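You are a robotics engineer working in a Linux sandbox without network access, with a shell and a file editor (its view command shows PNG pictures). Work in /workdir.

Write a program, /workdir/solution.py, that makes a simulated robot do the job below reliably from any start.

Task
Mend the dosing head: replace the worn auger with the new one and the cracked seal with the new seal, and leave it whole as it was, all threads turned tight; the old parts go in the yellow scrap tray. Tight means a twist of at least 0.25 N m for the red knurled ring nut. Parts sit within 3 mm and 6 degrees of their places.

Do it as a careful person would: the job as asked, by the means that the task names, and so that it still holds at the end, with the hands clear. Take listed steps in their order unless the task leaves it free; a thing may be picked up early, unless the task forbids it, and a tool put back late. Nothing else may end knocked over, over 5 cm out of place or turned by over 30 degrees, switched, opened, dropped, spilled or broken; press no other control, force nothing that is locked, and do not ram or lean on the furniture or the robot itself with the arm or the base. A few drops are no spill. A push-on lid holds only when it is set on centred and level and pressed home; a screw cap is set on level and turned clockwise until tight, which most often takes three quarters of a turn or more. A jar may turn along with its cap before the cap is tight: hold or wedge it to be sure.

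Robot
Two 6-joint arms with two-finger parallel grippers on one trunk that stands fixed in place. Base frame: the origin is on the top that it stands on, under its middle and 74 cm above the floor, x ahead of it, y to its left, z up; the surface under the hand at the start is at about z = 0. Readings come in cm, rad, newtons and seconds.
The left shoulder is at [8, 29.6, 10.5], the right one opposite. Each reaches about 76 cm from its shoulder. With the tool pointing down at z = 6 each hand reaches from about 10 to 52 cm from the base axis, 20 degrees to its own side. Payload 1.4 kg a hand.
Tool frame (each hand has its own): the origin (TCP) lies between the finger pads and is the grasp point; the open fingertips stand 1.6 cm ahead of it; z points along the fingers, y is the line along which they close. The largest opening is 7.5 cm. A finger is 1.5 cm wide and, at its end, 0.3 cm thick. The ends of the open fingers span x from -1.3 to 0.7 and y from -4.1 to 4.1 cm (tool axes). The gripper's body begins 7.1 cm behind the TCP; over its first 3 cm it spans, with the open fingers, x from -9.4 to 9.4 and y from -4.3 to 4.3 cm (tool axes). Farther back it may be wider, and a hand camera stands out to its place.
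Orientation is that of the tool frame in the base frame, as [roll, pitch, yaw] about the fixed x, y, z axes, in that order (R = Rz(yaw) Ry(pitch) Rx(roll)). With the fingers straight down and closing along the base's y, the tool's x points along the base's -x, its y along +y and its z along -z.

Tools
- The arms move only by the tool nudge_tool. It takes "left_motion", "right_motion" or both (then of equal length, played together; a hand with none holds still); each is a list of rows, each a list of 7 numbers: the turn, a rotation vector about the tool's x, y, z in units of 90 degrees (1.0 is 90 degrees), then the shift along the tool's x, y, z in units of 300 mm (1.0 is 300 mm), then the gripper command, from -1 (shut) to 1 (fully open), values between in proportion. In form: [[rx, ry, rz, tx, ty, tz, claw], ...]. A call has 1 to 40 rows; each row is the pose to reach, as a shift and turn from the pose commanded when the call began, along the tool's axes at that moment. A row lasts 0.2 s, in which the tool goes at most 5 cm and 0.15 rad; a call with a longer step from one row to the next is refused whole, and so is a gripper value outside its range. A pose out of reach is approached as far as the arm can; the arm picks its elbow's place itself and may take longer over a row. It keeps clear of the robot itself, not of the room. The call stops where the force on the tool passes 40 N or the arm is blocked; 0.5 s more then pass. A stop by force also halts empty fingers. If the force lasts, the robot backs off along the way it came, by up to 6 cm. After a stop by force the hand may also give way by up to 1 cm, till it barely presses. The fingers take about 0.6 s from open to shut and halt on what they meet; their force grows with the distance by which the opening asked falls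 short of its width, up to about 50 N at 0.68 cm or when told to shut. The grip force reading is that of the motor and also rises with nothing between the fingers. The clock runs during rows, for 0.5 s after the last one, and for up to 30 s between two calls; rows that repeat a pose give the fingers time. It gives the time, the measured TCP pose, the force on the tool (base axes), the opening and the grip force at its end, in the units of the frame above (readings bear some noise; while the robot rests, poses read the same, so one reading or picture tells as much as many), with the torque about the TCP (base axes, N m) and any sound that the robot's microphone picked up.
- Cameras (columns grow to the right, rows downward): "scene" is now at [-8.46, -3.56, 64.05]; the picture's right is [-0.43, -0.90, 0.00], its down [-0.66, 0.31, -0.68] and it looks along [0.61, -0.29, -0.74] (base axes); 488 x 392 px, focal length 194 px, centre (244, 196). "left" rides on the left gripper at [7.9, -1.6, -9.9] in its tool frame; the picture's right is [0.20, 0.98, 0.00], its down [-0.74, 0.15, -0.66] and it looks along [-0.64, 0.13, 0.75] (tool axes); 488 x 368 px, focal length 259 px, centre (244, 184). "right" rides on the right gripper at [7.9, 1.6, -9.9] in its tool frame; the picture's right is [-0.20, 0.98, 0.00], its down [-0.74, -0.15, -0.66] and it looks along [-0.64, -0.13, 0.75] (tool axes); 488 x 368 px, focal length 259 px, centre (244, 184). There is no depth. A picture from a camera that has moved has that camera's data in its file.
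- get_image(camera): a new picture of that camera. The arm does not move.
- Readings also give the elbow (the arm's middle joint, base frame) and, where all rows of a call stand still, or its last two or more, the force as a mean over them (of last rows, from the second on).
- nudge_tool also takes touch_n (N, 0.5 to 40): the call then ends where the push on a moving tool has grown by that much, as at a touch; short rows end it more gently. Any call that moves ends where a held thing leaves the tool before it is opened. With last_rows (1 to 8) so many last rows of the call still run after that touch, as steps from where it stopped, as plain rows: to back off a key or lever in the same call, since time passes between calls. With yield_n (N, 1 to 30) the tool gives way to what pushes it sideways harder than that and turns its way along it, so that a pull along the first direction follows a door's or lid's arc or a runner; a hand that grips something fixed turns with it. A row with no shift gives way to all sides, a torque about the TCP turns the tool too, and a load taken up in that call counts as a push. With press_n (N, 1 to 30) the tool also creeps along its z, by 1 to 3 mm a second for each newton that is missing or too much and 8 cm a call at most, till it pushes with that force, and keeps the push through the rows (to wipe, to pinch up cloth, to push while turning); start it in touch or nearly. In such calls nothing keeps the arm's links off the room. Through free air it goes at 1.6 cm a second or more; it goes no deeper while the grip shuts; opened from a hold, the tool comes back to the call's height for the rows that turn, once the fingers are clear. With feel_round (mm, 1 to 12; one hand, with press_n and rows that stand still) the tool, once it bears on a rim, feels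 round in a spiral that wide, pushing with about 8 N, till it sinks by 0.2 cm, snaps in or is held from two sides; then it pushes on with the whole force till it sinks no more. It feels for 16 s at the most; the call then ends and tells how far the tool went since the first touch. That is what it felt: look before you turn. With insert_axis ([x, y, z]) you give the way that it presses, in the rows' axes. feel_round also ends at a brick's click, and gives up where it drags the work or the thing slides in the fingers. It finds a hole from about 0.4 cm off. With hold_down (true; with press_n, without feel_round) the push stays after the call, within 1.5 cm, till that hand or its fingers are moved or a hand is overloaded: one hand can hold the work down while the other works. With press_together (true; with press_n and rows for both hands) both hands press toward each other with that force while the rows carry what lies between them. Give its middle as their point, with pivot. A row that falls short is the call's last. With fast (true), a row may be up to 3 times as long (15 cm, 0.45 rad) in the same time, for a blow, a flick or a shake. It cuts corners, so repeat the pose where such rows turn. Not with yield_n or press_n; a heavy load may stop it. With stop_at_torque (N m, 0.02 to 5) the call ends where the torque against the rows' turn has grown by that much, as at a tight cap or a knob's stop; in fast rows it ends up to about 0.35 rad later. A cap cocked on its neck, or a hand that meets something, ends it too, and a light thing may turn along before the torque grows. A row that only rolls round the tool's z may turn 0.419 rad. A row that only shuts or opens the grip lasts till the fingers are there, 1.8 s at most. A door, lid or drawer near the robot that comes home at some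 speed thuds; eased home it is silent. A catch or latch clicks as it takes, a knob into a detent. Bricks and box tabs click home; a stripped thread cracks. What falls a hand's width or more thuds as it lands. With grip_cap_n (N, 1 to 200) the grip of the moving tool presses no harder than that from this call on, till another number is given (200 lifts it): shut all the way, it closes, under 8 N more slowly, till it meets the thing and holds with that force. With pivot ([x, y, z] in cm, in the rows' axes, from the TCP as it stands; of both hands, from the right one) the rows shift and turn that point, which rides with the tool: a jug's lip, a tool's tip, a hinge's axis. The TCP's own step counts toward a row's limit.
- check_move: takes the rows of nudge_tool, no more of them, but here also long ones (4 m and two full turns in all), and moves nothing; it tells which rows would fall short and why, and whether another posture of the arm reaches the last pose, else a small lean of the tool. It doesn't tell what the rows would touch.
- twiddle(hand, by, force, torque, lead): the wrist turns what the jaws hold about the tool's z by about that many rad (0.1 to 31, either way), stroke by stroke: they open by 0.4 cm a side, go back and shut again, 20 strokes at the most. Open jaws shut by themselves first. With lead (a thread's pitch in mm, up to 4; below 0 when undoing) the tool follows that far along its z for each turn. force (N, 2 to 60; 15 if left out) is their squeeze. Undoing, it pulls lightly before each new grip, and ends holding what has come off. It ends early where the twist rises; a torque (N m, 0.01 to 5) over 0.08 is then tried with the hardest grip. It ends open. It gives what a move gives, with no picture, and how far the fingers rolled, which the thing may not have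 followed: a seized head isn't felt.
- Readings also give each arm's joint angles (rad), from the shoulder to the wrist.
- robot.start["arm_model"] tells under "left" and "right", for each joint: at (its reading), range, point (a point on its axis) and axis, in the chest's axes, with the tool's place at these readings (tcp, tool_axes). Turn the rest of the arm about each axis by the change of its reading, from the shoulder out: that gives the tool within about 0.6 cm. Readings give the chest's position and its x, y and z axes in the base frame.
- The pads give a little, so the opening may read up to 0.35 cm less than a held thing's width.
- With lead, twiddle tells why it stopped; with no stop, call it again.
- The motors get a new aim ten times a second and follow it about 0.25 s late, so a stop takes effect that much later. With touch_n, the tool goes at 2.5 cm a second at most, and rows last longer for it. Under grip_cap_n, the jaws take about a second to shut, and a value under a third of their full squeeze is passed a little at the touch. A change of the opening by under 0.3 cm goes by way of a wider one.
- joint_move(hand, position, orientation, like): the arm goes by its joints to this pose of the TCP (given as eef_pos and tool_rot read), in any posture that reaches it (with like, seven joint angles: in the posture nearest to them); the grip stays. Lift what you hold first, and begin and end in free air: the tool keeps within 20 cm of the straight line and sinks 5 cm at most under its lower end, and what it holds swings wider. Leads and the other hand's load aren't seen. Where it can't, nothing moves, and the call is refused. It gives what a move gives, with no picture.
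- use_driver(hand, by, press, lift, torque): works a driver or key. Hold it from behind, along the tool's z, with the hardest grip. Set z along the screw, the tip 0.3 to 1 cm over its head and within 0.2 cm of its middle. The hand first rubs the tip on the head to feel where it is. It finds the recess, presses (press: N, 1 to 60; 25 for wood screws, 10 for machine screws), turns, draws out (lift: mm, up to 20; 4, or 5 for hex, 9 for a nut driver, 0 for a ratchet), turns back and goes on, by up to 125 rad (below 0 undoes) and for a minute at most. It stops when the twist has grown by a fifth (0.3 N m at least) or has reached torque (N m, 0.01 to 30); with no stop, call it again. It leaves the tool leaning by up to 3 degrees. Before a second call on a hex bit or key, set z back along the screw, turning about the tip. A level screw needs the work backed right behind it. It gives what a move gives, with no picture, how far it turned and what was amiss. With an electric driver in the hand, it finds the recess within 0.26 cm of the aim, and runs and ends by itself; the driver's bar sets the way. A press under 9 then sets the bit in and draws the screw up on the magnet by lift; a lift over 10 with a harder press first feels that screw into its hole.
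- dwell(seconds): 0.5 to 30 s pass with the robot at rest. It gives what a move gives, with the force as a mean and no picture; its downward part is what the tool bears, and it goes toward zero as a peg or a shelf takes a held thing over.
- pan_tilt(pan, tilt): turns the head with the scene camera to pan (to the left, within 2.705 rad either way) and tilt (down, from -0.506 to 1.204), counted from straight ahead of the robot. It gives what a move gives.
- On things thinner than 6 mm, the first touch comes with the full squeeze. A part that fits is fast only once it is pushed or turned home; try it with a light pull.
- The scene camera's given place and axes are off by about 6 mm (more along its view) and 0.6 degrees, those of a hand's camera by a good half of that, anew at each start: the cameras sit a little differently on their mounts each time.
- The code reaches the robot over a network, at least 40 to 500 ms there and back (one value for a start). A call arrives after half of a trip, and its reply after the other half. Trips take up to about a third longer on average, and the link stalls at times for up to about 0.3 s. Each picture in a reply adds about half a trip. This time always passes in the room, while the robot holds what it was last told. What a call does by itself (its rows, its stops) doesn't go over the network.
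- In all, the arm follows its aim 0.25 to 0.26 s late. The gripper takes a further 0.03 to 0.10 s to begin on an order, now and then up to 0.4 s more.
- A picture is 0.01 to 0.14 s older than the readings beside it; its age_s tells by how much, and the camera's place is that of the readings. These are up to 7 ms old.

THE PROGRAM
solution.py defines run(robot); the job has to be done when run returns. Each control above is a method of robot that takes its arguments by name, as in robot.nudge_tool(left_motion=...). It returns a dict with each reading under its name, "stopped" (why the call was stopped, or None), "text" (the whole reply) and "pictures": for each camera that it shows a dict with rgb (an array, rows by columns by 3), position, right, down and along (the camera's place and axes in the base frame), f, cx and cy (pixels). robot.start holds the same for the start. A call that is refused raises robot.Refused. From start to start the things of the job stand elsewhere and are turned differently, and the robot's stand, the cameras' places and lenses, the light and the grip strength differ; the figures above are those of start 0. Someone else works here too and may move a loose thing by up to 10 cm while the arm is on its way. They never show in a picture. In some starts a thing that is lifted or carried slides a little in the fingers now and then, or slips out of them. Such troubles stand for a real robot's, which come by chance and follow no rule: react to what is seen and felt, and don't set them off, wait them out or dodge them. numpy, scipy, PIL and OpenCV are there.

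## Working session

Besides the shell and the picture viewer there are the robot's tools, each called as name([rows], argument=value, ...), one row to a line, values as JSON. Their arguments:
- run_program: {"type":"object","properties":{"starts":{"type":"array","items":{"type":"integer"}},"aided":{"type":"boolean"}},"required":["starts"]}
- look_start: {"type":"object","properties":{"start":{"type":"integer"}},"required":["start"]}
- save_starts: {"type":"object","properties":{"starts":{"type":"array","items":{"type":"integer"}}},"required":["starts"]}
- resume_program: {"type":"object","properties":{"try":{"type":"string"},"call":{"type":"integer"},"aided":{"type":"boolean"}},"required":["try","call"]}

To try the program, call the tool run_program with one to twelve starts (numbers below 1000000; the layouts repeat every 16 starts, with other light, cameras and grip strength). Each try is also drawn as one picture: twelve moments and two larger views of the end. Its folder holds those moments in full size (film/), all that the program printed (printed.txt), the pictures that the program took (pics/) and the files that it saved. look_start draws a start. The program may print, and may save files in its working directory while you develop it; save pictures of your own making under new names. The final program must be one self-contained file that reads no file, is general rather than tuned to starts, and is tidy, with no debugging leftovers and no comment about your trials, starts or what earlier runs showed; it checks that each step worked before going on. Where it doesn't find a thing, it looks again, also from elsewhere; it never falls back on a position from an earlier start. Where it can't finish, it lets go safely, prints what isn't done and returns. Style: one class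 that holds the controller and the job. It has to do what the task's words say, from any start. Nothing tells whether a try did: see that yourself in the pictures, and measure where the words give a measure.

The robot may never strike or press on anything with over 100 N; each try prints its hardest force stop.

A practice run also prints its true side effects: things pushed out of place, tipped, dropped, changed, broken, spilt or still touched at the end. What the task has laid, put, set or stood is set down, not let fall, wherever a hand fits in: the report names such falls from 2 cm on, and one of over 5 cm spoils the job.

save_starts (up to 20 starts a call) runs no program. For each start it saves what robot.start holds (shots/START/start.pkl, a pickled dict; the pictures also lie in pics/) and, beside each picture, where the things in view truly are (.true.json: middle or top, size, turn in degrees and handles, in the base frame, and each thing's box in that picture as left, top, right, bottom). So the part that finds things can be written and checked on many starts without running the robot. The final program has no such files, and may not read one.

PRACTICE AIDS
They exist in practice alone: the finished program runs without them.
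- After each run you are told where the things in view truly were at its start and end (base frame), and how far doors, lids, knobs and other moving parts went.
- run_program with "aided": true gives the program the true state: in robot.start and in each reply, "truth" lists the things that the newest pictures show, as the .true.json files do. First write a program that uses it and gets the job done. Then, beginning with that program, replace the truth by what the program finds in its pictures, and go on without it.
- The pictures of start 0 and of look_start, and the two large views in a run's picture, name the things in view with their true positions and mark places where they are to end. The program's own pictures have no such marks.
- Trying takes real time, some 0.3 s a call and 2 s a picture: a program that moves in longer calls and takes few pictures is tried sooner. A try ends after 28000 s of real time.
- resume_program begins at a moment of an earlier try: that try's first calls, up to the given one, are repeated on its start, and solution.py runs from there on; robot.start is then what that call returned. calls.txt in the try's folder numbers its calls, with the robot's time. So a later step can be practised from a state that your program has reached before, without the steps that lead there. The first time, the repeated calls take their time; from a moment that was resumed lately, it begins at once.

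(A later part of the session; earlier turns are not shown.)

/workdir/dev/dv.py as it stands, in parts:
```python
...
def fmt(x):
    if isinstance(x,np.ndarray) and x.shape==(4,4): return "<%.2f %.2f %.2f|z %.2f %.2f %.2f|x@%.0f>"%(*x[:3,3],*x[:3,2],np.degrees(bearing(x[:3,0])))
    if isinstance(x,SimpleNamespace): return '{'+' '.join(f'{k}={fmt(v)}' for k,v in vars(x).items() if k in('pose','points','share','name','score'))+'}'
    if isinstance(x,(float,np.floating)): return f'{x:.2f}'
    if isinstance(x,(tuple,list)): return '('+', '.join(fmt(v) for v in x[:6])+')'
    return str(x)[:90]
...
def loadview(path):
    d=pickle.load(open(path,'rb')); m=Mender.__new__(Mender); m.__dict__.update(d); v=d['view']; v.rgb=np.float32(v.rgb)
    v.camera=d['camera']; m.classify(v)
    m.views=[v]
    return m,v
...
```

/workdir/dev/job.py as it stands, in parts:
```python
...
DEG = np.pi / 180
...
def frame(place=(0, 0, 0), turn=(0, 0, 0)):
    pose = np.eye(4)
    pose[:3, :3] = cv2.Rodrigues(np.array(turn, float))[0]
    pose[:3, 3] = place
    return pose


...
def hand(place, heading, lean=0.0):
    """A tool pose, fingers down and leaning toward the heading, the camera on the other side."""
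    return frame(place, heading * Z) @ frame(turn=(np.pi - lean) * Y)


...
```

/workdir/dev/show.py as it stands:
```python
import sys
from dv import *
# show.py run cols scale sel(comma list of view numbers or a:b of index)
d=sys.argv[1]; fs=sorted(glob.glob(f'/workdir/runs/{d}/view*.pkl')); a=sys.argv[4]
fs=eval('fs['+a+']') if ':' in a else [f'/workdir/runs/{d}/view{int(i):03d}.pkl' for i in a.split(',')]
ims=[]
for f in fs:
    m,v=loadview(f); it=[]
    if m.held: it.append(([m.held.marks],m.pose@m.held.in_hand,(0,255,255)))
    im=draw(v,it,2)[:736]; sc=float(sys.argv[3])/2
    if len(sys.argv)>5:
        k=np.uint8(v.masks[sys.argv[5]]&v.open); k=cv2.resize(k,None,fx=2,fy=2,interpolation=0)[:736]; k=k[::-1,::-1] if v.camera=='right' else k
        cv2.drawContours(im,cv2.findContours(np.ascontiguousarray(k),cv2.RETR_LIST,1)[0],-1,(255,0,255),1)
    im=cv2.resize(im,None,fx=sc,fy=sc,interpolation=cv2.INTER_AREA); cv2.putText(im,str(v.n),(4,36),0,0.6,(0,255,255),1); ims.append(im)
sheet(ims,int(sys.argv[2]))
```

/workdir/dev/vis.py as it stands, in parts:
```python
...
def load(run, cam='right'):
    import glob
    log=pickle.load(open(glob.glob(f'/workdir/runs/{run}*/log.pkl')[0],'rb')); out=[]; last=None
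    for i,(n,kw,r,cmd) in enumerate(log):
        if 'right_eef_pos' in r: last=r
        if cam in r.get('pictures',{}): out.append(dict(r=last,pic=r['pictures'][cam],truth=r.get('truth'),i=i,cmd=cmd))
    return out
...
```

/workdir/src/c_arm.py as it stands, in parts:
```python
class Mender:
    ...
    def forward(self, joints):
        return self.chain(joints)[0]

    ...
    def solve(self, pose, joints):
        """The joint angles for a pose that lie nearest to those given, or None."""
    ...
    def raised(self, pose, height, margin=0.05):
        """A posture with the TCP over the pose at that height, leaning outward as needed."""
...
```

run_program(starts=[33,34,35,37,38,39], aided=true)

```text
start 33: the program ran to its end; ended at 468 s after 236 calls; force stops 0; side effects: dh seal is still touched; picture: runs/033_start33/film.png
truly, at the start (base frame, cm): new seal middle [53.7, -20.7, 0.4], turned 38.0 degrees; dosing tube middle [33.6, -20.2, 10.4], turned -45.0 degrees; new auger middle [39.4, -30.9, 1.0], turned -164.0 degrees; red knurled ring nut middle [33.6, -20.2, 6.1], turned -45.0 degrees; yellow scrap tray top [18.7, -4.6, 0.4], turned -45.0 degrees; nail brush middle [38.9, 29.0, 1.7], turned -53.0 degrees; auger holder middle [49.5, -28.3, 1.3], turned -45.0 degrees; torch middle [26.2, 38.9, 2.2], turned -31.0 degrees; leaflet middle [59.4, -4.1, 13.3], turned -41.0 degrees; yellow scrap tray middle [18.7, -4.6, 1.8], turned -45.0 degrees
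truly, at the end (base frame, cm): new seal middle [34.2, -20.1, 12.4], turned 109.0 degrees; dosing tube middle [31.3, -35.6, 3.6], turned -73.0 degrees; new auger middle [39.4, -30.9, 1.0], turned -164.0 degrees; red knurled ring nut middle [31.3, -35.6, 1.7], turned 3.0 degrees; worn auger middle [19.0, -2.8, 1.4], turned -46.0 degrees; cracked seal middle [24.6, -7.2, 0.8], turned -20.0 degrees; yellow scrap tray top [19.3, -5.1, 0.4], turned -45.0 degrees; nail brush middle [38.9, 29.0, 1.7], turned -53.0 degrees; auger holder middle [49.5, -28.3, 1.3], turned -45.0 degrees; torch middle [26.2, 38.9, 2.2], turned -31.0 degrees; yellow scrap tray middle [19.3, -5.1, 1.8], turned -45.0 degrees; leaflet middle [59.5, -3.9, 13.3], turned -40.0 degrees
Trying to fit the new seal: the fingers did not get hold of the new seal
Trying to fit the new seal: the new seal could not be lifted (the hand fell short)
Trying to fit the new seal: the new seal would not go over the spigot
Trying to fit the new seal: the new seal would not go over the spigot
GAVE UP fit the new seal

start 34: the program ran to its end; ended at 1121 s after 668 calls; force stops 0; side effects: none; picture: runs/033_start34/film.png
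truly, at the start (base frame, cm): new seal middle [34.7, -40.7, 0.4], turned 63.0 degrees; dosing tube middle [33.6, -20.2, 10.4], turned -45.0 degrees; new auger middle [30.3, -31.7, 1.0], turned -52.0 degrees; red knurled ring nut middle [33.6, -20.2, 6.1], turned -45.0 degrees; yellow scrap tray top [18.7, -4.6, 0.4], turned -45.0 degrees; nail brush middle [38.9, 29.0, 1.7], turned -53.0 degrees; auger holder middle [49.5, -28.3, 1.3], turned -45.0 degrees; torch middle [26.2, 38.9, 2.2], turned -31.0 degrees; leaflet middle [58.4, -8.5, 13.3], turned -29.0 degrees; yellow scrap tray middle [18.7, -4.6, 1.8], turned -45.0 degrees
truly, at the end (base frame, cm): dosing tube middle [33.6, -20.2, 10.4], turned -24.0 degrees; red knurled ring nut middle [33.6, -20.2, 6.1], turned -161.0 degrees; worn auger middle [19.0, -4.1, 1.4], turned -48.0 degrees; cracked seal middle [23.3, -7.8, 0.8], turned -34.0 degrees; yellow scrap tray top [19.1, -5.0, 0.4], turned -45.0 degrees; nail brush middle [38.9, 29.0, 1.7], turned -53.0 degrees; yellow scrap tray middle [19.1, -5.0, 1.8], turned -45.0 degrees; torch middle [26.2, 38.9, 2.2], turned -31.0 degrees; auger holder middle [49.5, -28.3, 1.3], turned -45.0 degrees; leaflet middle [58.4, -8.5, 13.3], turned -29.0 degrees
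Trying to take off the ring nut and the tube: the arm was stopped on its way: None
Trying to take off the ring nut and the tube: the fingers did not get hold of the ring nut
Trying to take off the ring nut and the tube: the fingers did not get hold of the ring nut
Trying to fit the new seal: the new seal would not go over the spigot
Trying to fit the new seal: the new seal would not go over the spigot
Trying to put the brass ring back: the brass ring is no longer where it was
Trying to fit the new auger: the hand met something on its way down (the hand fell short)
Trying to put the tube and the ring nut back: the tube was not found
Trying to put the tube and the ring nut back: the tube was not found
Trying to turn the ring nut tight: the fingers did not get hold of the ring nut
twist 0.07

start 35: the program ran to its end; ended at 519 s after 299 calls; force stops 0; side effects: none; picture: runs/033_start35/film.png
truly, at the start (base frame, cm): new seal middle [25.7, -36.6, 0.4], turned 88.0 degrees; dosing tube middle [33.6, -20.2, 10.4], turned -45.0 degrees; new auger middle [48.2, -16.1, 1.0], turned -97.0 degrees; red knurled ring nut middle [33.6, -20.2, 6.1], turned -45.0 degrees; yellow scrap tray top [18.7, -4.6, 0.4], turned -45.0 degrees; auger holder middle [49.5, -28.3, 1.3], turned -45.0 degrees; nail brush middle [38.9, 29.0, 1.7], turned -53.0 degrees; torch middle [26.2, 38.9, 2.2], turned -31.0 degrees; yellow scrap tray middle [18.7, -4.6, 1.8], turned -45.0 degrees; leaflet middle [56.2, 0.2, 13.3], turned -50.0 degrees
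truly, at the end (base frame, cm): brass backing ring middle [33.6, -20.1, 6.4], turned -103.0 degrees; dosing tube middle [37.4, -36.0, 3.6], turned -73.0 degrees; new auger middle [33.6, -20.2, 9.5], turned -136.0 degrees; red knurled ring nut middle [37.4, -35.9, 1.7], turned 47.0 degrees; worn auger middle [17.2, -3.0, 1.4], turned -45.0 degrees; cracked seal middle [21.2, -6.9, 0.8], turned -19.0 degrees; yellow scrap tray top [18.7, -4.6, 0.4], turned -45.0 degrees; nail brush middle [38.9, 29.0, 1.7], turned -53.0 degrees; auger holder middle [49.5, -28.3, 1.3], turned -45.0 degrees; torch middle [26.2, 38.9, 2.2], turned -31.0 degrees; leaflet middle [56.2, 0.2, 13.3], turned -50.0 degrees; yellow scrap tray middle [18.7, -4.6, 1.8], turned -45.0 degrees; small enamel tin middle [87.0, -21.9, 3.6], turned -45.0 degrees; hex key set middle [89.1, -38.2, 1.4], turned 5.0 degrees; lid middle [95.5, -29.0, 15.3], turned -15.0 degrees
Trying to put the tube and the ring nut back: a place cannot be looked at
Trying to put the tube and the ring nut back: a place cannot be looked at
Trying to put the tube and the ring nut back: a place cannot be looked at
Trying to put the tube and the ring nut back: a place cannot be looked at
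GAVE UP put the tube and the ring nut back

start 37: the program ran to its end; ended at 612 s after 340 calls; force stops 0; side effects: none; picture: runs/033_start37/film.png
truly, at the start (base frame, cm): new seal middle [42.3, -16.1, 0.4], turned 66.0 degrees; dosing tube middle [33.6, -20.2, 10.4], turned -45.0 degrees; new auger middle [53.9, -36.9, 1.0], turned 121.0 degrees; red knurled ring nut middle [33.6, -20.2, 6.1], turned -45.0 degrees; worn auger middle [33.6, -20.2, 9.5], turned -45.0 degrees; yellow scrap tray top [18.7, -4.6, 0.4], turned -45.0 degrees; nail brush middle [38.9, 29.0, 1.7], turned -53.0 degrees; auger holder middle [49.8, -28.9, 1.3], turned -8.0 degrees; torch middle [26.2, 38.9, 2.2], turned -31.0 degrees; leaflet middle [56.3, -3.2, 13.3], turned -53.0 degrees; yellow scrap tray middle [18.7, -4.6, 1.8], turned -45.0 degrees
truly, at the end (base frame, cm): dosing tube middle [33.6, -20.2, 10.4], turned -42.0 degrees; red knurled ring nut middle [33.6, -20.2, 6.1], turned -6.0 degrees; worn auger middle [16.9, -1.6, 1.3], turned -44.0 degrees; cracked seal middle [22.4, -6.1, 0.8], turned -19.0 degrees; yellow scrap tray top [18.7, -4.6, 0.4], turned -45.0 degrees; nail brush middle [38.9, 29.0, 1.7], turned -53.0 degrees; torch middle [26.2, 38.9, 2.2], turned -31.0 degrees; yellow scrap tray middle [18.7, -4.6, 1.8], turned -45.0 degrees; auger holder middle [49.8, -28.9, 1.3], turned -8.0 degrees; leaflet middle [56.3, -3.2, 13.3], turned -53.0 degrees
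Trying to fit the new seal: the new seal would not go over the spigot
twist 0.03

start 38: the program ran to its end; ended at 298 s after 164 calls; force stops 0; side effects: none; picture: runs/033_start38/film.png
truly, at the start (base frame, cm): new seal middle [43.0, -33.9, 0.4], turned 50.0 degrees; dosing tube middle [33.6, -20.2, 10.4], turned -45.0 degrees; new auger middle [42.4, -41.2, 1.0], turned 128.0 degrees; red knurled ring nut middle [33.6, -20.2, 6.1], turned -45.0 degrees; yellow scrap tray top [18.7, -4.6, 0.4], turned -45.0 degrees; nail brush middle [38.9, 29.0, 1.7], turned -53.0 degrees; auger holder middle [49.5, -28.3, 1.3], turned -45.0 degrees; torch middle [26.2, 38.9, 2.2], turned -31.0 degrees; leaflet middle [54.6, -7.1, 13.3], turned -35.0 degrees; yellow scrap tray middle [18.7, -4.6, 1.8], turned -45.0 degrees
truly, at the end (base frame, cm): new seal middle [43.0, -33.9, 0.4], turned 50.0 degrees; dosing tube middle [33.6, -20.1, 10.4], turned -86.0 degrees; new auger middle [42.4, -41.2, 1.0], turned 128.0 degrees; red knurled ring nut middle [33.6, -20.2, 6.6], turned -46.0 degrees; yellow scrap tray top [18.7, -4.6, 0.4], turned -45.0 degrees; nail brush middle [38.9, 29.0, 1.7], turned -53.0 degrees; torch middle [26.2, 38.9, 2.2], turned -31.0 degrees; yellow scrap tray middle [18.7, -4.6, 1.8], turned -45.0 degrees; auger holder middle [49.5, -28.3, 1.3], turned -45.0 degrees; leaflet middle [54.6, -7.1, 13.3], turned -35.0 degrees
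Trying to take off the ring nut and the tube: the arm was stopped on its way: None
Trying to take off the ring nut and the tube: the arm was stopped on its way: None
Trying to take off the ring nut and the tube: the arm was stopped on its way: None
Trying to take off the ring nut and the tube: the fingers did not get hold of the ring nut
GAVE UP take off the ring nut and the tube

start 39: the program ran to its end; ended at 790 s after 450 calls; force stops 0; side effects: none; picture: runs/033_start39/film.png
truly, at the start (base frame, cm): new seal middle [44.6, -15.1, 0.4], turned 55.0 degrees; dosing tube middle [33.6, -20.2, 10.4], turned -45.0 degrees; new auger middle [39.9, -42.6, 1.0], turned 118.0 degrees; red knurled ring nut middle [33.6, -20.2, 6.1], turned -45.0 degrees; worn auger middle [33.6, -20.2, 9.5], turned -45.0 degrees; yellow scrap tray top [18.7, -4.6, 0.4], turned -45.0 degrees; nail brush middle [38.9, 29.0, 1.7], turned -53.0 degrees; auger holder middle [49.5, -28.3, 1.3], turned -45.0 degrees; torch middle [26.2, 38.9, 2.2], turned -31.0 degrees; leaflet middle [54.9, -2.8, 13.3], turned -44.0 degrees; yellow scrap tray middle [18.7, -4.6, 1.8], turned -45.0 degrees
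truly, at the end (base frame, cm): dosing tube middle [33.6, -20.2, 10.4], turned -43.0 degrees; red knurled ring nut middle [33.6, -20.2, 6.1], turned 35.0 degrees; worn auger middle [16.5, -2.7, 1.4], turned -45.0 degrees; cracked seal middle [21.1, -7.0, 0.8], turned -19.0 degrees; yellow scrap tray top [18.7, -4.6, 0.4], turned -45.0 degrees; nail brush middle [38.9, 29.0, 1.7], turned -53.0 degrees; yellow scrap tray middle [18.7, -4.6, 1.8], turned -45.0 degrees; torch middle [26.2, 38.9, 2.2], turned -31.0 degrees; auger holder middle [49.7, -28.4, 1.3], turned -44.0 degrees; leaflet middle [54.9, -2.8, 13.3], turned -44.0 degrees
Trying to fit the new auger: the new auger would not go home
Trying to fit the new auger: the new auger would not go into the socket
twist -0.01
```

```bash
cd /workdir; sed -n '/SAVED 9/,$p' runs/033_start37/dev.txt | cut -c1-200; sed -n '/SAVED 9/,$p' runs/033_start39/dev.txt | tail -12| cut -c1-200; echo; head -14 runs/033_start38/dev.txt | cut -c1-200; grep -n "reach" runs/033_start38/moves.txt | cut -c1-420 | head -3
```

```text
293 522s SAVED 9
297 529s sight_plate -> <32.51 -20.51 0.20|z 0.00 0.00 1.00|x@-45>
304 545s roll 3.66 of 3.70 z 7.94 T [0.02, -0.22, 0.08] 5.73 
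305 545s     T red knurled ring nut [33.6, -20.2, 6.6] 160.0 0
309 555s roll 3.66 of 3.70 z 7.92 T [0.01, -0.37, 0.05] 5.77 
310 555s     T red knurled ring nut [33.6, -20.2, 6.4] -50.0 0
314 565s roll 3.66 of 3.70 z 7.96 T [0.0, -0.3, 0.05] 5.72 
315 565s     T red knurled ring nut [33.6, -20.2, 6.3] 99.0 0
319 576s roll 3.66 of 3.70 z 7.91 T [0.04, -0.25, 0.1] 5.67 
320 576s     T red knurled ring nut [33.6, -20.2, 6.2] -106.0 0
324 586s roll 3.67 of 3.70 z 7.91 T [0.05, -0.17, 0.07] 5.72 
325 586s     T red knurled ring nut [33.6, -20.2, 6.1] 49.0 0
329 594s roll 1.10 of 3.70 z 7.96 T [-0.05, -0.21, -0.26] 5.74 stopped in row 4 (right hand): the torque grew by the amount asked; the commanded pose is 
330 594s     T red knurled ring nut [33.6, -20.2, 6.1] -1.0 0
333 599s grip <32.10 -20.79 7.98|z -0.03 -0.00 -1.00|x@-159> F [-3.7  2.3 -0.6] T [-0.42, -0.26, -0.22] gap 5.65
334 605s roll 0.11 of 0.70 z 8.01 T [0.07, 0.02, 0.03] 5.65 stopped in row 12 (right hand): the torque grew by the amount asked; the commanded pose is
335 605s     T red knurled ring nut [33.6, -20.2, 6.1] -6.0 0
340 612s SAVED 10
424 747s roll 3.68 of 3.70 z 7.96 T [0.06, -0.16, 0.05] 5.79 
425 747s     T red knurled ring nut [33.6, -20.2, 6.3] 150.0 0
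429 757s roll 3.67 of 3.70 z 7.99 T [0.02, -0.33, 0.07] 5.7 
430 757s     T red knurled ring nut [33.6, -20.2, 6.2] -61.0 0
434 768s roll 3.67 of 3.70 z 7.97 T [0.02, -0.23, 0.1] 5.67 
435 768s     T red knurled ring nut [33.6, -20.2, 6.1] 96.0 0
439 776s roll 1.22 of 3.70 z 8.00 T [-0.09, -0.13, -0.13] 5.71 stopped in row 5 (right hand): the torque grew by the amount asked; the commanded pose is 
440 776s     T red knurled ring nut [33.6, -20.2, 6.1] 35.0 0
443 780s grip <32.99 -20.43 8.07|z -0.01 0.02 -1.00|x@-159> F [-2.4  2.  -1.1] T [-0.5, -0.21, -0.25] gap 5.71
444 783s roll 0.01 of 0.70 z 8.07 T [0.04, 0.05, -0.01] 5.69 stopped in row 8 (right hand): the torque grew by the amount asked; the commanded pose is 
445 783s     T red knurled ring nut [33.6, -20.2, 6.1] 35.0 0
450 790s SAVED 10

15 27s head <34.92 -20.12 0.00|z 0.00 0.00 1.00|x@-44>
15 27s SAVED 1
19 36s sight_plate -> <34.75 -20.10 0.22|z 0.00 0.00 1.00|x@-44>
53 100s STOP [ 27.98 -22.58  18.42] [-1.4 -1.1 -2.5] out of reach
53 100s SETBACK the arm was stopped on its way: None ['pick_tube', 'close_on', 'travel']
59 108s sight_plate -> <34.77 -20.17 0.20|z 0.00 0.00 1.00|x@-44>
93 173s STOP [ 27.82 -22.42  18.37] [-0.3  0.5 -2.1] out of reach
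93 173s SETBACK the arm was stopped on its way: None ['pick_tube', 'close_on', 'travel']
99 181s sight_plate -> <34.79 -20.26 0.23|z 0.00 0.00 1.00|x@-44>
132 242s STOP [ 27.95 -22.66  18.47] [-1.2  0.1 -2.4] out of reach
132 242s SETBACK the arm was stopped on its way: None ['pick_tube', 'close_on', 'travel']
138 251s sight_plate -> <34.79 -20.21 0.22|z 0.00 0.00 1.00|x@-44>
161 295s SETBACK the fingers did not get hold of the ring nut ['pick_tube', 'unscrew', 'grip_nut']
44:53 nudge_tool 100s [26.77, -23.0, 18.14] [3.138, 0.028, -2.827] F [-1.4, -1.1, -2.5] T [0.02, -0.02, 0.0] gap 5.07 0.0  right hand out of reach, approached as far as the arm can:row 4 (row 4: joint 4 at its end (1 is at the shoulder); short by 0.5 cm and 0.0 rad)
83:93 nudge_tool 173s [26.62, -22.84, 18.1] [3.131, 0.023, -2.817] F [-0.3, 0.5, -2.1] T [-0.05, -0.02, -0.03] gap 5.08 0.1  right hand out of reach, approached as far as the arm can:row 4 (row 4: joint 4 at its end (1 is at the shoulder); short by 0.6 cm and 0.0 rad)
121:132 nudge_tool 242s [26.75, -23.08, 18.19] [-3.138, 0.03, -2.827] F [-1.2, 0.1, -2.4] T [0.01, -0.01, -0.01] gap 4.99 0.0  right hand out of reach, approached as far as the arm can:row 4 (row 4: joint 4 at its end (1 is at the shoulder); short by 0.4 cm and 0.0 rad)
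```

```bash
cd /workdir; grep head runs/033_start37/dev.txt | head -1; sed -n '/SAVED 5/,/SAVED 6/p' runs/033_start37/dev.txt | cut -c1-150 | head -42
```

```text
15 28s head <32.64 -20.40 0.00|z 0.00 0.00 1.00|x@-45>
109 201s SAVED 5
112 206s roomiest 5.64 -> <41.56 -16.48 1.66|z 0.00 0.00 -1.00|x@-174>
116 214s grip <41.59 -16.16 1.95|z 0.01 0.00 -1.00|x@-174> F [1.6 0.9 6.8] T [-0.08, 0.07, -0.05] gap 4.02
118 216s hold <0.17 0.00 1.58|z -0.01 -0.00 -1.00|x@-174> -> <0.24 -0.04 1.57|z -0.01 -0.00 -1.00|x@-174>
120 219s hold <0.24 -0.04 1.57|z -0.01 -0.00 -1.00|x@-174> -> <0.35 -0.01 1.57|z -0.01 0.00 -1.00|x@-174>
120 219s sight_plate -> <32.54 -20.37 0.22|z 0.00 0.00 1.00|x@-45>
122 222s     T new seal [33.6, -20.0, 8.1] 79.0 1
123 224s bear [-0.15  0.07  7.96] -> [-0.07  0.02  7.3 ] off 0 F [-0.53 -0.45  2.14]
127 230s     T new seal [33.7, -20.2, 8.1] 80.0 1
128 232s bear [-0.01 -0.08  7.93] -> [ 0.03 -0.03  7.39] off -0 F [ 0.18 -0.14  2.19]
133 240s     T new seal [33.6, -19.9, 8.1] 80.0 1
134 242s bear [-0.12  0.18  7.93] -> [-0.23  0.26  7.53] off -0 F [1.57 0.25 3.5 ]
138 247s     T new seal [33.6, -20.4, 8.1] 79.0 1
139 250s bear [-0.12 -0.27  7.96] -> [-0.13 -0.07  7.3 ] off -1 F [-0.48 -0.26  2.54]
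143 255s     T new seal [33.9, -20.0, 8.1] 80.0 2
144 257s bear [0.18 0.12 7.98] -> [0.17 0.33 7.49] off -0 F [ 1.62 -0.51  5.96]
148 263s     T new seal [33.3, -20.1, 7.8] 80.0 1
149 265s bear [-0.43 -0.02  7.7 ] -> [-0.35  0.12  7.48] off 0 F [ 0.87 -0.09  5.48]
154 273s     T new seal [33.9, -20.4, 8.2] 79.0 1
155 275s bear [ 0.19 -0.27  8.03] -> [-0.05 -0.29  7.54] off -0 F [ 1.11 -0.68  6.16]
159 281s     T new seal [33.6, -19.7, 8.1] 80.0 1
160 283s bear [-0.11  0.45  7.98] -> [-0.04  0.46  7.48] off 0 F [1.4  0.25 6.32]
165 291s     T new seal [33.2, -20.4, 8.2] 80.0 1
166 293s bear [-0.46 -0.29  8.03] -> [-0.46 -0.11  7.51] off -0 F [ 0.34 -0.37  5.67]
170 299s     T new seal [34.1, -20.2, 8.1] 79.0 1
171 301s bear [ 0.41 -0.06  7.97] -> [ 0.23 -0.04  7.51] off -0 F [ 1.62 -0.53  7.11]
172 303s SETBACK the new seal would not go over the spigot ['mount_ring']
174 304s hold <0.35 -0.01 1.57|z -0.01 0.00 -1.00|x@-174> -> <0.36 -0.01 1.57|z -0.01 0.00 -1.00|x@-174>
176 306s hold <0.36 -0.01 1.57|z -0.01 0.00 -1.00|x@-174> -> <0.35 0.00 1.56|z -0.01 0.00 -1.00|x@-174>
176 306s sight_plate -> <32.54 -20.39 0.25|z 0.00 0.00 1.00|x@-45>
179 311s     T new seal [33.6, -20.1, 8.2] 79.0 2
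180 313s bear [-0.1   0.05  8.04] -> [-0.07 -0.11  7.12] off 1 F [-0.12  0.37  0.85]
181 316s bear [-0.07 -0.11  7.12] -> [-0.08 -0.07  5.49] off 2 F [2.1 0.6 8.6]
181 316s let go <32.90 -20.33 7.06|z -0.00 0.00 -1.00|x@-158> F [2.1 0.6 8.6] T [0.11, 0.1, -0.06] gap 4.02
184 319s     T new seal [33.6, -20.2, 5.6] 82.0 0
185 319s SAVED 6
```

```bash
cd /workdir; grep head runs/033_start33/dev.txt | head -1; sed -n '/SAVED 5/,/SAVED 6/p' runs/033_start33/dev.txt | cut -c1-150 | head -24;  grep head runs/033_start34/dev.txt | head -1; sed -n '/SAVED 5/,/SAVED 6/p' runs/033_start34/dev.txt | cut -c1-150 | head -14
```

```text
15 32s head <31.77 -20.39 0.00|z 0.00 0.00 1.00|x@-45>
109 231s SAVED 5
112 237s roomiest 5.63 -> <52.05 -21.27 2.08|z 0.00 -0.00 -1.00|x@131>
116 248s grip <53.44 -20.59 3.42|z 0.06 -0.00 -1.00|x@131> F [-0.4 -0.4 -0.1] T [0.01, 0.0, 0.06] gap 0.0
116 248s SETBACK the fingers did not get hold of the new seal ['pick_ring', 'close_on']
119 253s STOP [ 58.26 -19.56   3.78] [-2.2 -0.2  0.8] stopped in row 3 (right hand): the arm was blocked (hand on something outside); the commanded po
121 258s roomiest 5.60 -> <51.97 -20.87 2.43|z 0.00 -0.00 -1.00|x@131>
125 270s grip <52.13 -20.52 2.51|z 0.00 0.01 -1.00|x@132> F [-1.4 -0.7  0.5] T [-0.02, -0.03, -0.01] gap 4.05
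126 272s SETBACK the new seal could not be lifted (the hand fell short) ['pick_ring', 'lift', 'must']
128 274s hold <0.06 0.00 1.57|z 0.03 -0.00 -1.00|x@132> -> <0.05 -0.01 1.57|z 0.03 0.00 -1.00|x@132>
130 279s hold <0.05 -0.01 1.57|z 0.03 0.00 -1.00|x@132> -> <0.05 -0.02 1.57|z 0.03 0.00 -1.00|x@132>
130 279s sight_plate -> <31.62 -20.44 0.28|z 0.00 0.00 1.00|x@-45>
135 290s     T new seal [33.7, -20.1, 7.9] 107.0 1
136 292s bear [-0.1   0.02  7.85] -> [-0.08 -0.06  7.4 ] off -0 F [-0.27  0.41  1.43]
139 296s     T new seal [33.8, -20.3, 8.0] 107.0 1
140 299s bear [ 0.03 -0.17  7.98] -> [-0.   -0.09  7.5 ] off -0 F [ 0.01 -0.09  3.75]
143 303s     T new seal [33.5, -20.0, 8.0] 108.0 1
144 306s bear [-0.26  0.16  7.9 ] -> [-0.23  0.16  7.52] off -0 F [-0.23 -0.26  2.73]
147 310s     T new seal [33.5, -20.5, 8.1] 107.0 1
148 312s bear [-0.21 -0.33  7.98] -> [-0.26 -0.3   7.64] off 0 F [-0.26 -0.76  4.49]
151 316s     T new seal [33.8, -20.0, 7.8] 108.0 1
152 319s bear [0.07 0.14 7.75] -> [0.12 0.15 7.56] off -0 F [0.76 0.13 5.45]
156 325s     T new seal [33.4, -20.1, 8.0] 108.0 1
157 328s bear [-0.41 -0.02  7.92] -> [-0.46  0.11  7.62] off -0 F [ 1.12 -0.82  6.57]
162 336s     T new seal [33.9, -20.5, 8.0] 107.0 1
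15 27s head <33.03 -20.33 0.00|z 0.00 0.00 1.00|x@-45>
212 366s SAVED 5
215 373s roomiest 5.63 -> <34.02 -41.03 1.73|z 0.00 -0.00 -1.00|x@159>
219 380s grip <33.99 -41.02 1.89|z 0.01 -0.01 -1.00|x@159> F [ 0.5 -1.8  6.3] T [0.11, -0.04, -0.01] gap 4.07
221 382s hold <0.31 0.00 1.60|z -0.00 0.00 -1.00|x@159> -> <0.13 -0.02 1.60|z -0.00 -0.00 -1.00|x@159>
223 386s hold <0.13 -0.02 1.60|z -0.00 -0.00 -1.00|x@159> -> <0.13 -0.01 1.59|z -0.00 0.00 -1.00|x@159>
223 386s sight_plate -> <32.88 -20.36 0.28|z 0.00 0.00 1.00|x@-45>
227 392s     T new seal [33.5, -20.1, 8.2] 106.0 1
228 394s bear [-0.2   0.02  7.96] -> [ 0.01 -0.07  7.38] off 0 F [1.16 0.02 1.04]
232 399s     T new seal [33.6, -20.3, 8.1] 106.0 1
233 401s bear [-0.1  -0.12  7.91] -> [ 0.09 -0.02  7.34] off -0 F [-0.83 -0.76  1.73]
237 406s     T new seal [33.5, -20.0, 8.2] 107.0 1
238 408s bear [-0.2   0.11  8.  ] -> [-0.13  0.13  7.33] off 0 F [ 0.16 -0.45  1.86]
242 413s     T new seal [33.5, -20.4, 8.1] 106.0 1
243 415s bear [-0.25 -0.23  7.89] -> [-0.18 -0.33  7.55] off 1 F [2.   1.33 3.18]
```

```bash
cd /workdir/dev; sed -n '/^110 /,/^126 /p' ../runs/033_start33/moves.txt | cut -c1-130 | sed 's/nudge_tool//'; ls ../runs/033_start33/view1[0-2]*.pkl | xargs -n1 basename | tr '\n' ' '; python show.py 033_start33 3 1.0 1,112,114,121,123,128
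```

```text
110  233s [23.32, -5.62, 7.05] [3.14, 0.056, -2.37] F [0.31, 0.05, -1.72] T [0.0, 0.03, 0.01] gap 5.63 0.0 
111  237s [52.49, -19.98, 10.09] [3.123, 0.269, -2.946] F [-5.24, -1.2, -1.88] T [-0.02, -0.05, -0.04] gap 5.63 0.0 
113  243s [55.63, -20.24, 4.62] [3.014, 0.071, 2.276] F [-5.59, -0.83, -1.92] T [0.02, -0.22, 0.04] gap 5.63 0.1 
115  246s [55.19, -19.91, 2.93] [3.031, 0.061, 2.276] F [5.3, -0.1, 7.0] T [-0.09, 0.17, 0.05] gap 5.64 0.1 
116  248s [55.23, -20.03, 3.19] [3.033, 0.071, 2.278] F [-0.4, -0.4, -0.1] T [0.01, 0.0, 0.06] gap 0.0 36.1 
117  250s [55.37, -19.99, 3.35] [3.027, 0.075, 2.277] F [-1.6, -0.4, 0.6] T [-0.01, 0.04, -0.02] gap 1.41 0.0 
118  252s [61.58, -19.17, 7.54] [2.803, 0.215, 2.244] F [-7.0, -0.8, -3.2] T [0.09, -0.72, 0.03] gap 1.41 0.1 
119  253s [59.99, -18.99, 3.81] [2.888, 0.131, 2.238] F [-2.2, -0.2, 0.8] T [-0.07, 0.12, -0.03] gap 5.56 0.1 stopped in
120  258s [51.86, -20.34, 9.16] [3.138, 0.207, -2.947] F [1.97, 0.14, 0.12] T [0.01, 0.0, -0.01] gap 5.6 0.1 
122  264s [56.09, -19.97, 6.33] [2.981, 0.105, 2.278] F [-5.49, -0.83, -2.08] T [0.06, -0.26, 0.05] gap 5.6 0.1 
124  268s [53.76, -20.1, 2.05] [3.086, 0.026, 2.286] F [5.1, -1.1, 2.9] T [0.0, 0.01, -0.01] gap 5.58 0.1 
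125  270s [53.91, -19.96, 2.18] [3.075, 0.028, 2.286] F [-1.4, -0.7, 0.5] T [-0.02, -0.03, -0.01] gap 4.05 52.2 
126  272s [58.32, -19.36, 6.81] [2.903, 0.14, 2.271] F [-5.9, -0.6, -2.8] T [0.03, -0.5, 0.02] gap 4.04 52.3 
view102.pkl view103.pkl view105.pkl view109.pkl view112.pkl view114.pkl view121.pkl view123.pkl view128.pkl 
```

View /workdir/pics/z.png

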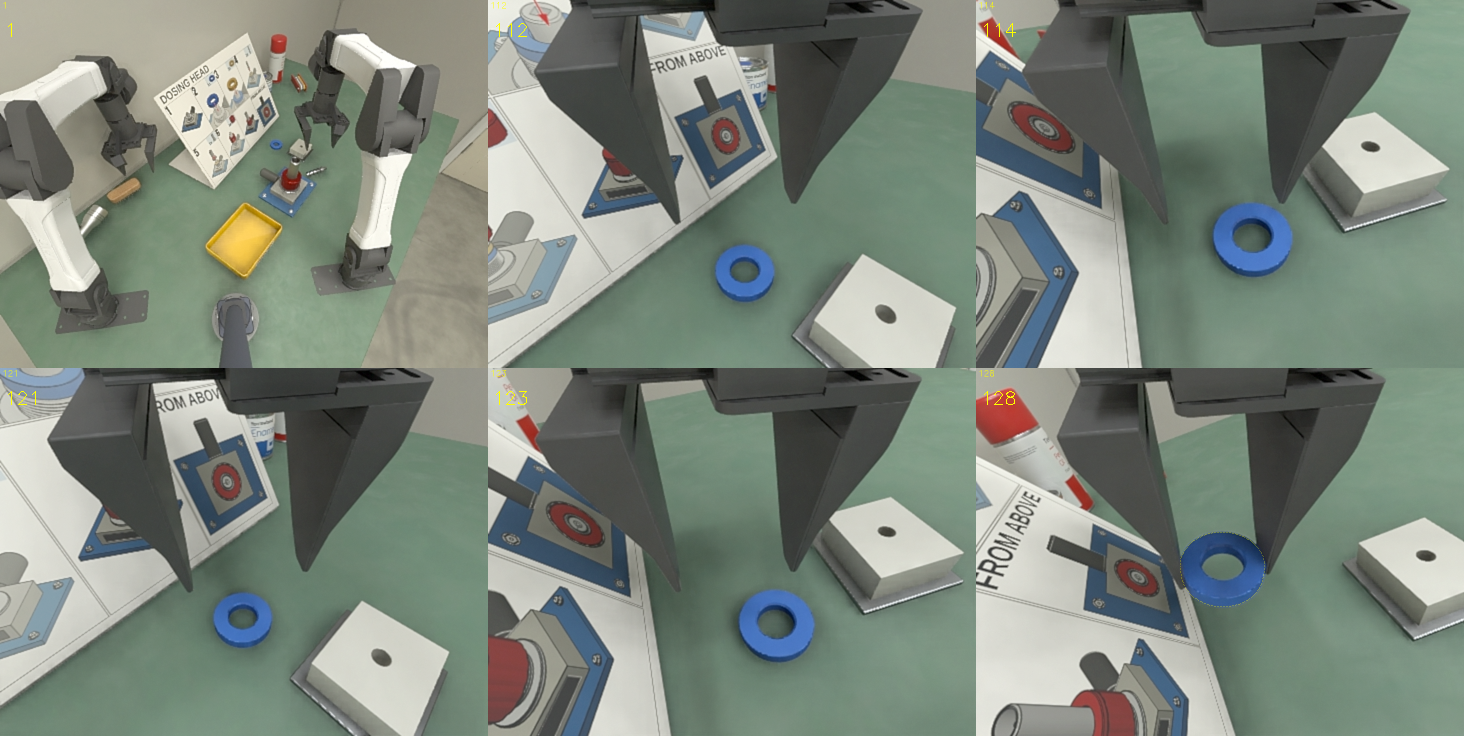

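```bash
cd /workdir/dev; sed -n '/^111 /,/^126 /p' ../runs/033_start33/moves.txt | grep -o "^[0-9]* \|right hand out.*" | tr '\n' ' '; python - <<'E'
from dv import *
np.set_printoptions(precision=3)
for n in (109,112,114,121,123,128):
    m,v=loadview(f'/workdir/runs/033_start33/view{n}.pkl'); print(n,m.joints-m.zero,'lead',m.lead,m.reply['right_joint angles'])
print(m.zero,m.ranges.T)
E
```

```text
111  113  115  116  117  118  119  120  122  124  125  126  109 [0.933 0.236 1.772 1.078 1.574 0.161] lead [-0.004 -0.013 -0.016  0.016  0.002  0.012] [0.932, 0.236, 0.0, 1.772, 1.079, 1.574, 0.161]
112 [0.206 0.789 0.809 1.277 1.555 0.011] lead [-0.006  0.013 -0.002  0.014 -0.007 -0.009] [0.206, 0.791, 0.0, 0.806, 1.276, 1.555, 0.01]
114 [0.119 1.022 0.614 1.361 1.559 0.981] lead [0.004 0.006 0.011 0.072 0.018 0.012] [0.119, 1.025, 0.0, 0.607, 1.365, 1.559, 0.979]
121 [0.206 0.832 0.768 1.333 1.57  0.01 ] lead [ 0.005 -0.013  0.011 -0.002  0.007 -0.011] [0.206, 0.834, 0.0, 0.764, 1.335, 1.569, 0.01]
123 [0.126 0.994 0.601 1.356 1.569 0.984] lead [0.004 0.04  0.    0.095 0.007 0.011] [0.126, 0.998, 0.0, 0.59, 1.361, 1.569, 0.983]
128 [0.122 0.894 0.661 1.216 1.546 0.983] lead [-0.005 -0.013  0.016 -0.016 -0.011  0.01 ] [0.122, 0.897, 0.0, 0.658, 1.22, 1.546, 0.983]
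[-0.003 -0.01   0.01   0.07   0.008 -0.013] [[-2.583 -1.536  0.035 -1.536  0.035 -2.059]
 [ 3.019  2.059  3.054  1.536  3.107  2.059]]
```

```bash
cd /workdir/dev; python - <<'E'
from dv import *
np.set_printoptions(precision=2)
rows=[]
for f in sorted(glob.glob('/workdir/runs/0[23]*/view*.pkl')):
    try: d=pickle.load(open(f,'rb'))
    except Exception: continue
    if 'zero' not in d: continue
    q=d['joints']-d['zero']
    if q[3]>1.34: rows.append((f.split('/')[3],f[-7:-4],*q[3:],d['lead'][3],d['zero'][3]))
import collections
print(len(rows))
by=collections.defaultdict(list)
for r in rows: by[r[0]].append(r)
for k,rs in list(by.items())[-26:]:
    print(k,'z%.2f'%rs[-1][-1],' '.join('%.2f/%.1f%s'%(r[2],r[4],'(L%.2f)'%r[5] if abs(r[5])>.03 else '') for r in sorted(rs,key=lambda r:-r[2])[:7]))
E
```

```text
352
026_start22 z-0.04 1.47/-1.7 1.47/-0.0 1.43/0.0 1.42/0.7 1.41/-1.0 1.40/-0.8 1.39/1.0
026_start23 z-0.00 1.43/-1.7 1.42/0.0 1.38/0.7 1.37/-1.0 1.37/0.0 1.36/1.0 1.36/-0.8
027_start17 z0.07 1.48/0.0 1.44/0.6 1.44/0.0 1.42/0.0 1.35/0.0 1.35/-1.7
027_start24 z-0.00 1.42/0.0 1.42/-1.7 1.37/0.7 1.36/-1.0 1.36/-0.8 1.35/-0.0
027_start25 z-0.02 1.45/-1.6 1.44/-0.7 1.43/0.0 1.40/-0.9 1.40/0.8 1.37/1.1 1.37/-0.7
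027_start26 z0.02 1.49/0.1 1.43/0.1 1.42/0.0 1.40/-1.7 1.39/-0.8 1.35/0.8 1.35/-1.0
027_start27 z0.03 1.48/-0.8 1.47/0.6 1.47/0.0 1.42/0.0 1.38/-1.7 1.35/-0.0
027_start28 z-0.00 1.43/0.0 1.43/-1.7 1.37/0.8 1.37/1.1 1.37/-1.0 1.36/-0.7 1.35/-0.0
027_start29 z0.03 1.47/0.7 1.43/0.1 1.42/0.0 1.39/-1.6 1.35/-0.0 1.34/-1.0
027_start30 z-0.05 1.48/-1.8 1.43/-0.0 1.42/0.6 1.41/-1.1 1.40/-0.9 1.39/1.0 1.38/-0.1
027_start31 z0.01 1.43/0.0 1.41/-1.7 1.36/1.1 1.35/-1.0 1.34/-0.0 1.34/-0.8
028_start16 z0.03 1.42/-1.7 1.38/-0.1 1.37/-0.2 1.36/-0.0 1.36/1.0
028_start23 z-0.00 1.47/0.0 1.43/-1.7 1.43/0.3 1.42/0.0 1.40/0.3 1.37/-1.0 1.37/1.0
028_start26 z0.02 1.43/0.0 1.42/0.0 1.40/0.3 1.40/-1.7 1.40/0.3 1.35/-1.0
028_start28 z-0.00 1.46/0.0 1.43/0.0 1.42/-1.7 1.40/0.4 1.39/0.4 1.38/1.1 1.37/-1.0
029_start16 z0.03 1.48/-0.0 1.42/-1.7 1.40/-0.0 1.38/-0.2 1.36/1.0 1.36/-0.0 1.35/-0.2
029_start23 z-0.00 1.47/0.0 1.44/0.0 1.43/-1.7 1.42/0.0 1.41/0.3 1.41/0.3 1.40/0.0
029_start26 z0.02 1.49/0.1 1.49/0.1 1.49/0.1 1.49/0.1 1.48/0.1 1.48/0.0 1.48/0.0
029_start28 z-0.00 1.47/0.0 1.44/0.1 1.43/0.1 1.43/0.0 1.43/0.0 1.42/-1.7 1.41/0.4
032_start16 z0.03 1.35/-0.0 1.34/-0.0
033_start33 z0.07 1.42/0.0 1.38/0.0 1.37/0.0 1.37/0.0 1.37/0.3 1.36/0.3 1.36/1.0(L0.07)
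033_start34 z0.03 1.49/0.6 1.48/0.5 1.48/0.5 1.48/-0.0 1.48/0.6 1.48/-0.0 1.48/-0.0
033_start35 z-0.01 1.47/-0.0 1.47/-0.0 1.46/0.4 1.45/-0.0 1.44/0.4 1.43/0.4 1.43/-1.7
033_start37 z0.04 1.45/0.0 1.43/0.0 1.42/0.0 1.39/0.3 1.38/0.3 1.38/0.0 1.38/0.0
033_start38 z-0.05 1.48/-1.7 1.44/0.0 1.42/0.0 1.41/-1.0 1.40/1.1 1.38/0.0 1.38/0.0
033_start39 z-0.00 1.49/-0.5 1.49/0.0 1.49/-0.5 1.47/0.0 1.43/0.3 1.43/0.0 1.43/-1.7
```

```bash
cd /workdir/dev; python - <<'E'
from dv import *
np.set_printoptions(precision=3)
for n in (114,123):
    m,v=loadview(f'/workdir/runs/033_start33/view{n}.pkl'); print([l for l in m.reply['text'].split('\n') if not l.startswith('left')]); print(fmt(m.pose),fmt(m.forward(m.joints+m.lead)))
E
grep -n "^12[5-7] " ../runs/033_start33/moves.txt | cut -c100-; sed -n '113p;126p' ../runs/033_start33/calls.txt | cut -c1-700
```

```text
['time_s: 242.9', 'right_eef_pos: [55.63, -20.24, 4.62]', 'right_tool_rot: [3.014, 0.071, 2.276]', 'right_wrist_force: [-4.4, -0.9, -1.6]', 'right_mean force: [-5.59, -0.83, -1.92]', 'right_torque: [0.02, -0.22, 0.04]', 'right_finger_gap: 5.63', 'right_finger_force: 0.1', 'right_joint angles: [0.119, 1.025, 0.0, 0.607, 1.365, 1.559, 0.979]', 'right_elbow: [30.44, -27.04, 23.92]', "right joints allow a turn about the tool's z of: [1.047, -0.175]", 'chest position: [0.0, 0.0, 10.5]', 'chest axes: [[1.0, 0.0, 0.0], [0.0, 1.0, 0.0], [0.0, 0.0, 1.0]]', 'head pan, tilt: [-0.136, 0.96]']
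<53.83 -20.75 4.81|z 0.08 0.01 -1.00|x@131> <51.89 -21.08 4.33|z -0.01 -0.02 -1.00|x@131>
['time_s: 264.1', 'right_eef_pos: [56.09, -19.97, 6.33]', 'right_tool_rot: [2.981, 0.105, 2.278]', 'right_wrist_force: [-5.8, -0.6, -1.8]', 'right_mean force: [-5.49, -0.83, -2.08]', 'right_torque: [0.06, -0.26, 0.05]', 'right_finger_gap: 5.6', 'right_finger_force: 0.1', 'right_joint angles: [0.126, 0.998, 0.0, 0.59, 1.361, 1.569, 0.983]', 'right_elbow: [30.08, -27.13, 24.92]', "right joints allow a turn about the tool's z of: [1.047, -0.175]", 'chest position: [0.0, 0.0, 10.5]', 'chest axes: [[1.0, 0.0, 0.0], [0.0, 1.0, 0.0], [0.0, 0.0, 1.0]]', 'head pan, tilt: [-0.136, 0.96]', 'stops so far: 1']
<54.29 -20.49 6.38|z 0.12 0.01 -0.99|x@131> <51.81 -20.68 4.62|z -0.01 -0.02 -1.00|x@131>
.03, -0.01] gap 4.05 52.2 
5, 0.02] gap 4.04 52.3 
, 0.02] gap 4.04 51.5 
113 242.9 s nudge_tool
126 271.7 s nudge_tool
```

```bash
cd /workdir/dev; python - <<'E'
from dv import *
import re
np.set_printoptions(precision=3)
m,v=loadview(f'/workdir/runs/033_start33/view114.pkl')
for l in open('/workdir/runs/033_start33/moves.txt'):
    n=int(l.split()[0])
    if 111<=n<=127:
        a,b=[eval(x) for x in re.findall(r'\[[^\]]*\]',l)[:2]]
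        print(n,m.solve(frame(a,Rotation.from_euler('xyz',b).as_rotvec()),m.joints))
print(m.pivots-m.base, m.model_joints, m.model_tool[:3,3]-m.base)
for z in (2.08,4.6,5.5): print(m.raised(hand([52.05,-21.27,2.08],-49*DEG),z,0)-m.zero)
E
```

```text
111 [0.206 0.79  0.808 1.274 1.555 0.01 ]
113 [0.118 1.024 0.609 1.363 1.559 0.98 ]
115 [0.126 1.009 0.704 1.303 1.561 0.989]
116 [0.127 1.006 0.697 1.308 1.57  0.986]
117 [0.127 1.005 0.694 1.306 1.571 0.987]
118 [0.127 1.098 0.387 1.258 1.57  0.988]
119 [0.127 1.129 0.456 1.273 1.55  1.017]
120 [0.206 0.836 0.761 1.338 1.57  0.011]
122 [0.126 0.996 0.594 1.36  1.57  0.981]
124 [0.126 1.016 0.727 1.339 1.562 0.981]
125 [0.127 1.01  0.733 1.328 1.557 0.982]
126 [0.128 1.036 0.512 1.319 1.557 0.983]
127 [0.122 0.893 0.667 1.215 1.547 0.982]
[[ 0.    0.    6.41]
 [ 2.    0.02 10.5 ]
 [13.32  0.12 34.35]
 [38.46  0.33 36.44]
 [42.35  0.36 29.02]
 [38.38  0.37 25.51]] [0.009 0.443 1.285 1.421 1.557 0.016] [33.89  0.59 12.45]
[0.114 0.997 0.774 1.302 1.563 0.978]
[0.114 1.018 0.633 1.421 1.563 0.978]
[0.114 1.035 0.564 1.473 1.563 0.978]
```

View /workdir/runs/033_start33/film.png

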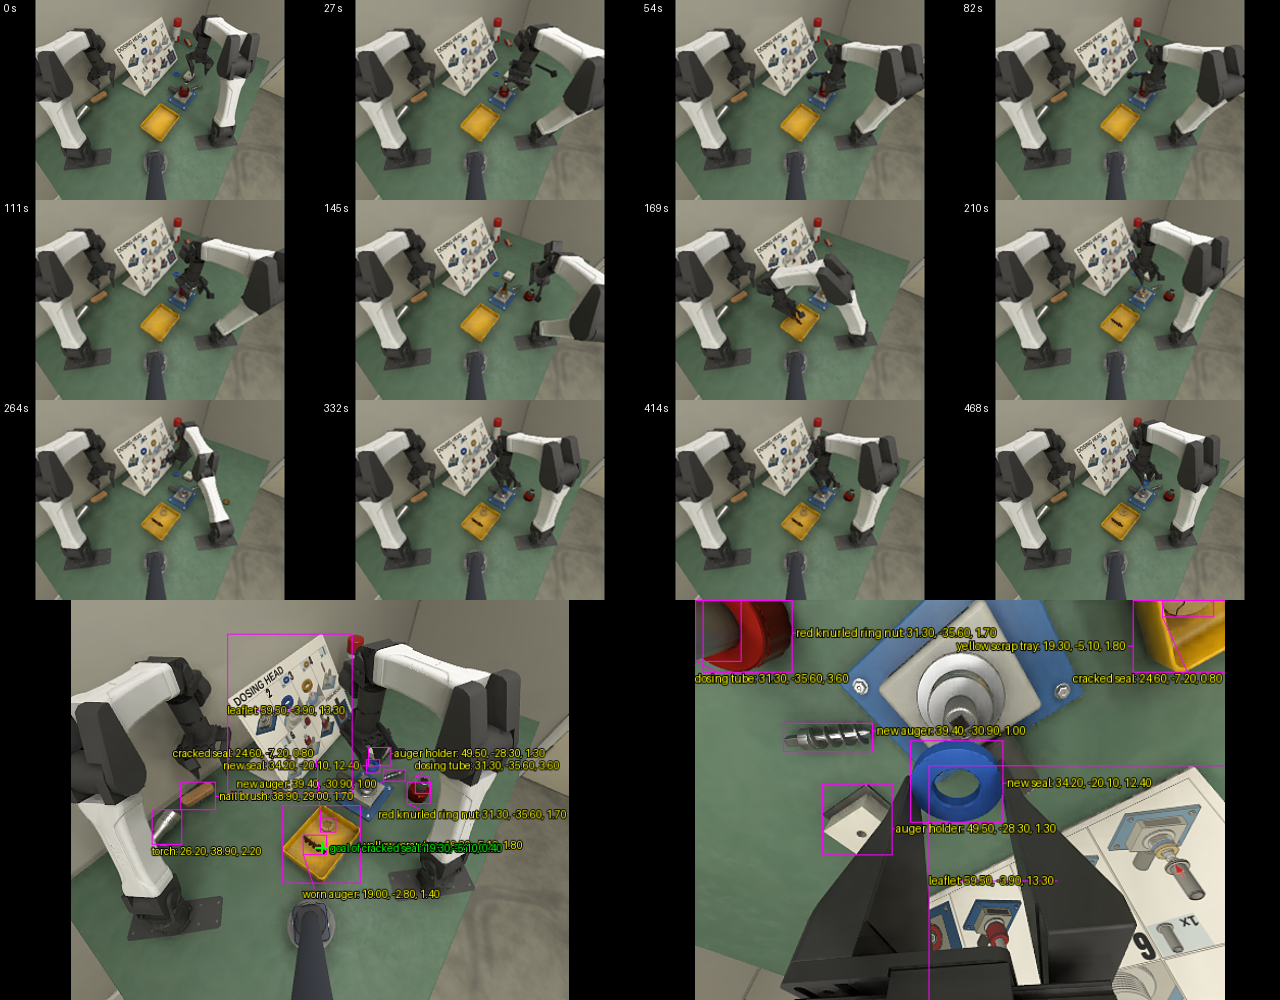

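```bash
cd /workdir; ls runs/033_start33/film; python - <<'E'
import cv2,glob
f=sorted(glob.glob('/workdir/runs/033_start33/film/*'))
im=cv2.imread(f[8]); print(f[8],im.shape)
h,w=im.shape[:2]
cv2.imwrite('/workdir/pics/z.png',cv2.resize(im[0:int(h*.55),int(w*.4):int(w*.95)],None,fx=900/(w*.55),fy=900/(w*.55),interpolation=cv2.INTER_CUBIC))
E
```

```text
00_0s.png
01_27s.png
02_54s.png
03_82s.png
04_111s.png
05_145s.png
06_169s.png
07_210s.png
08_264s.png
09_332s.png
10_414s.png
11_468s.png
/workdir/runs/033_start33/film/08_264s.png (400, 640, 3)
```

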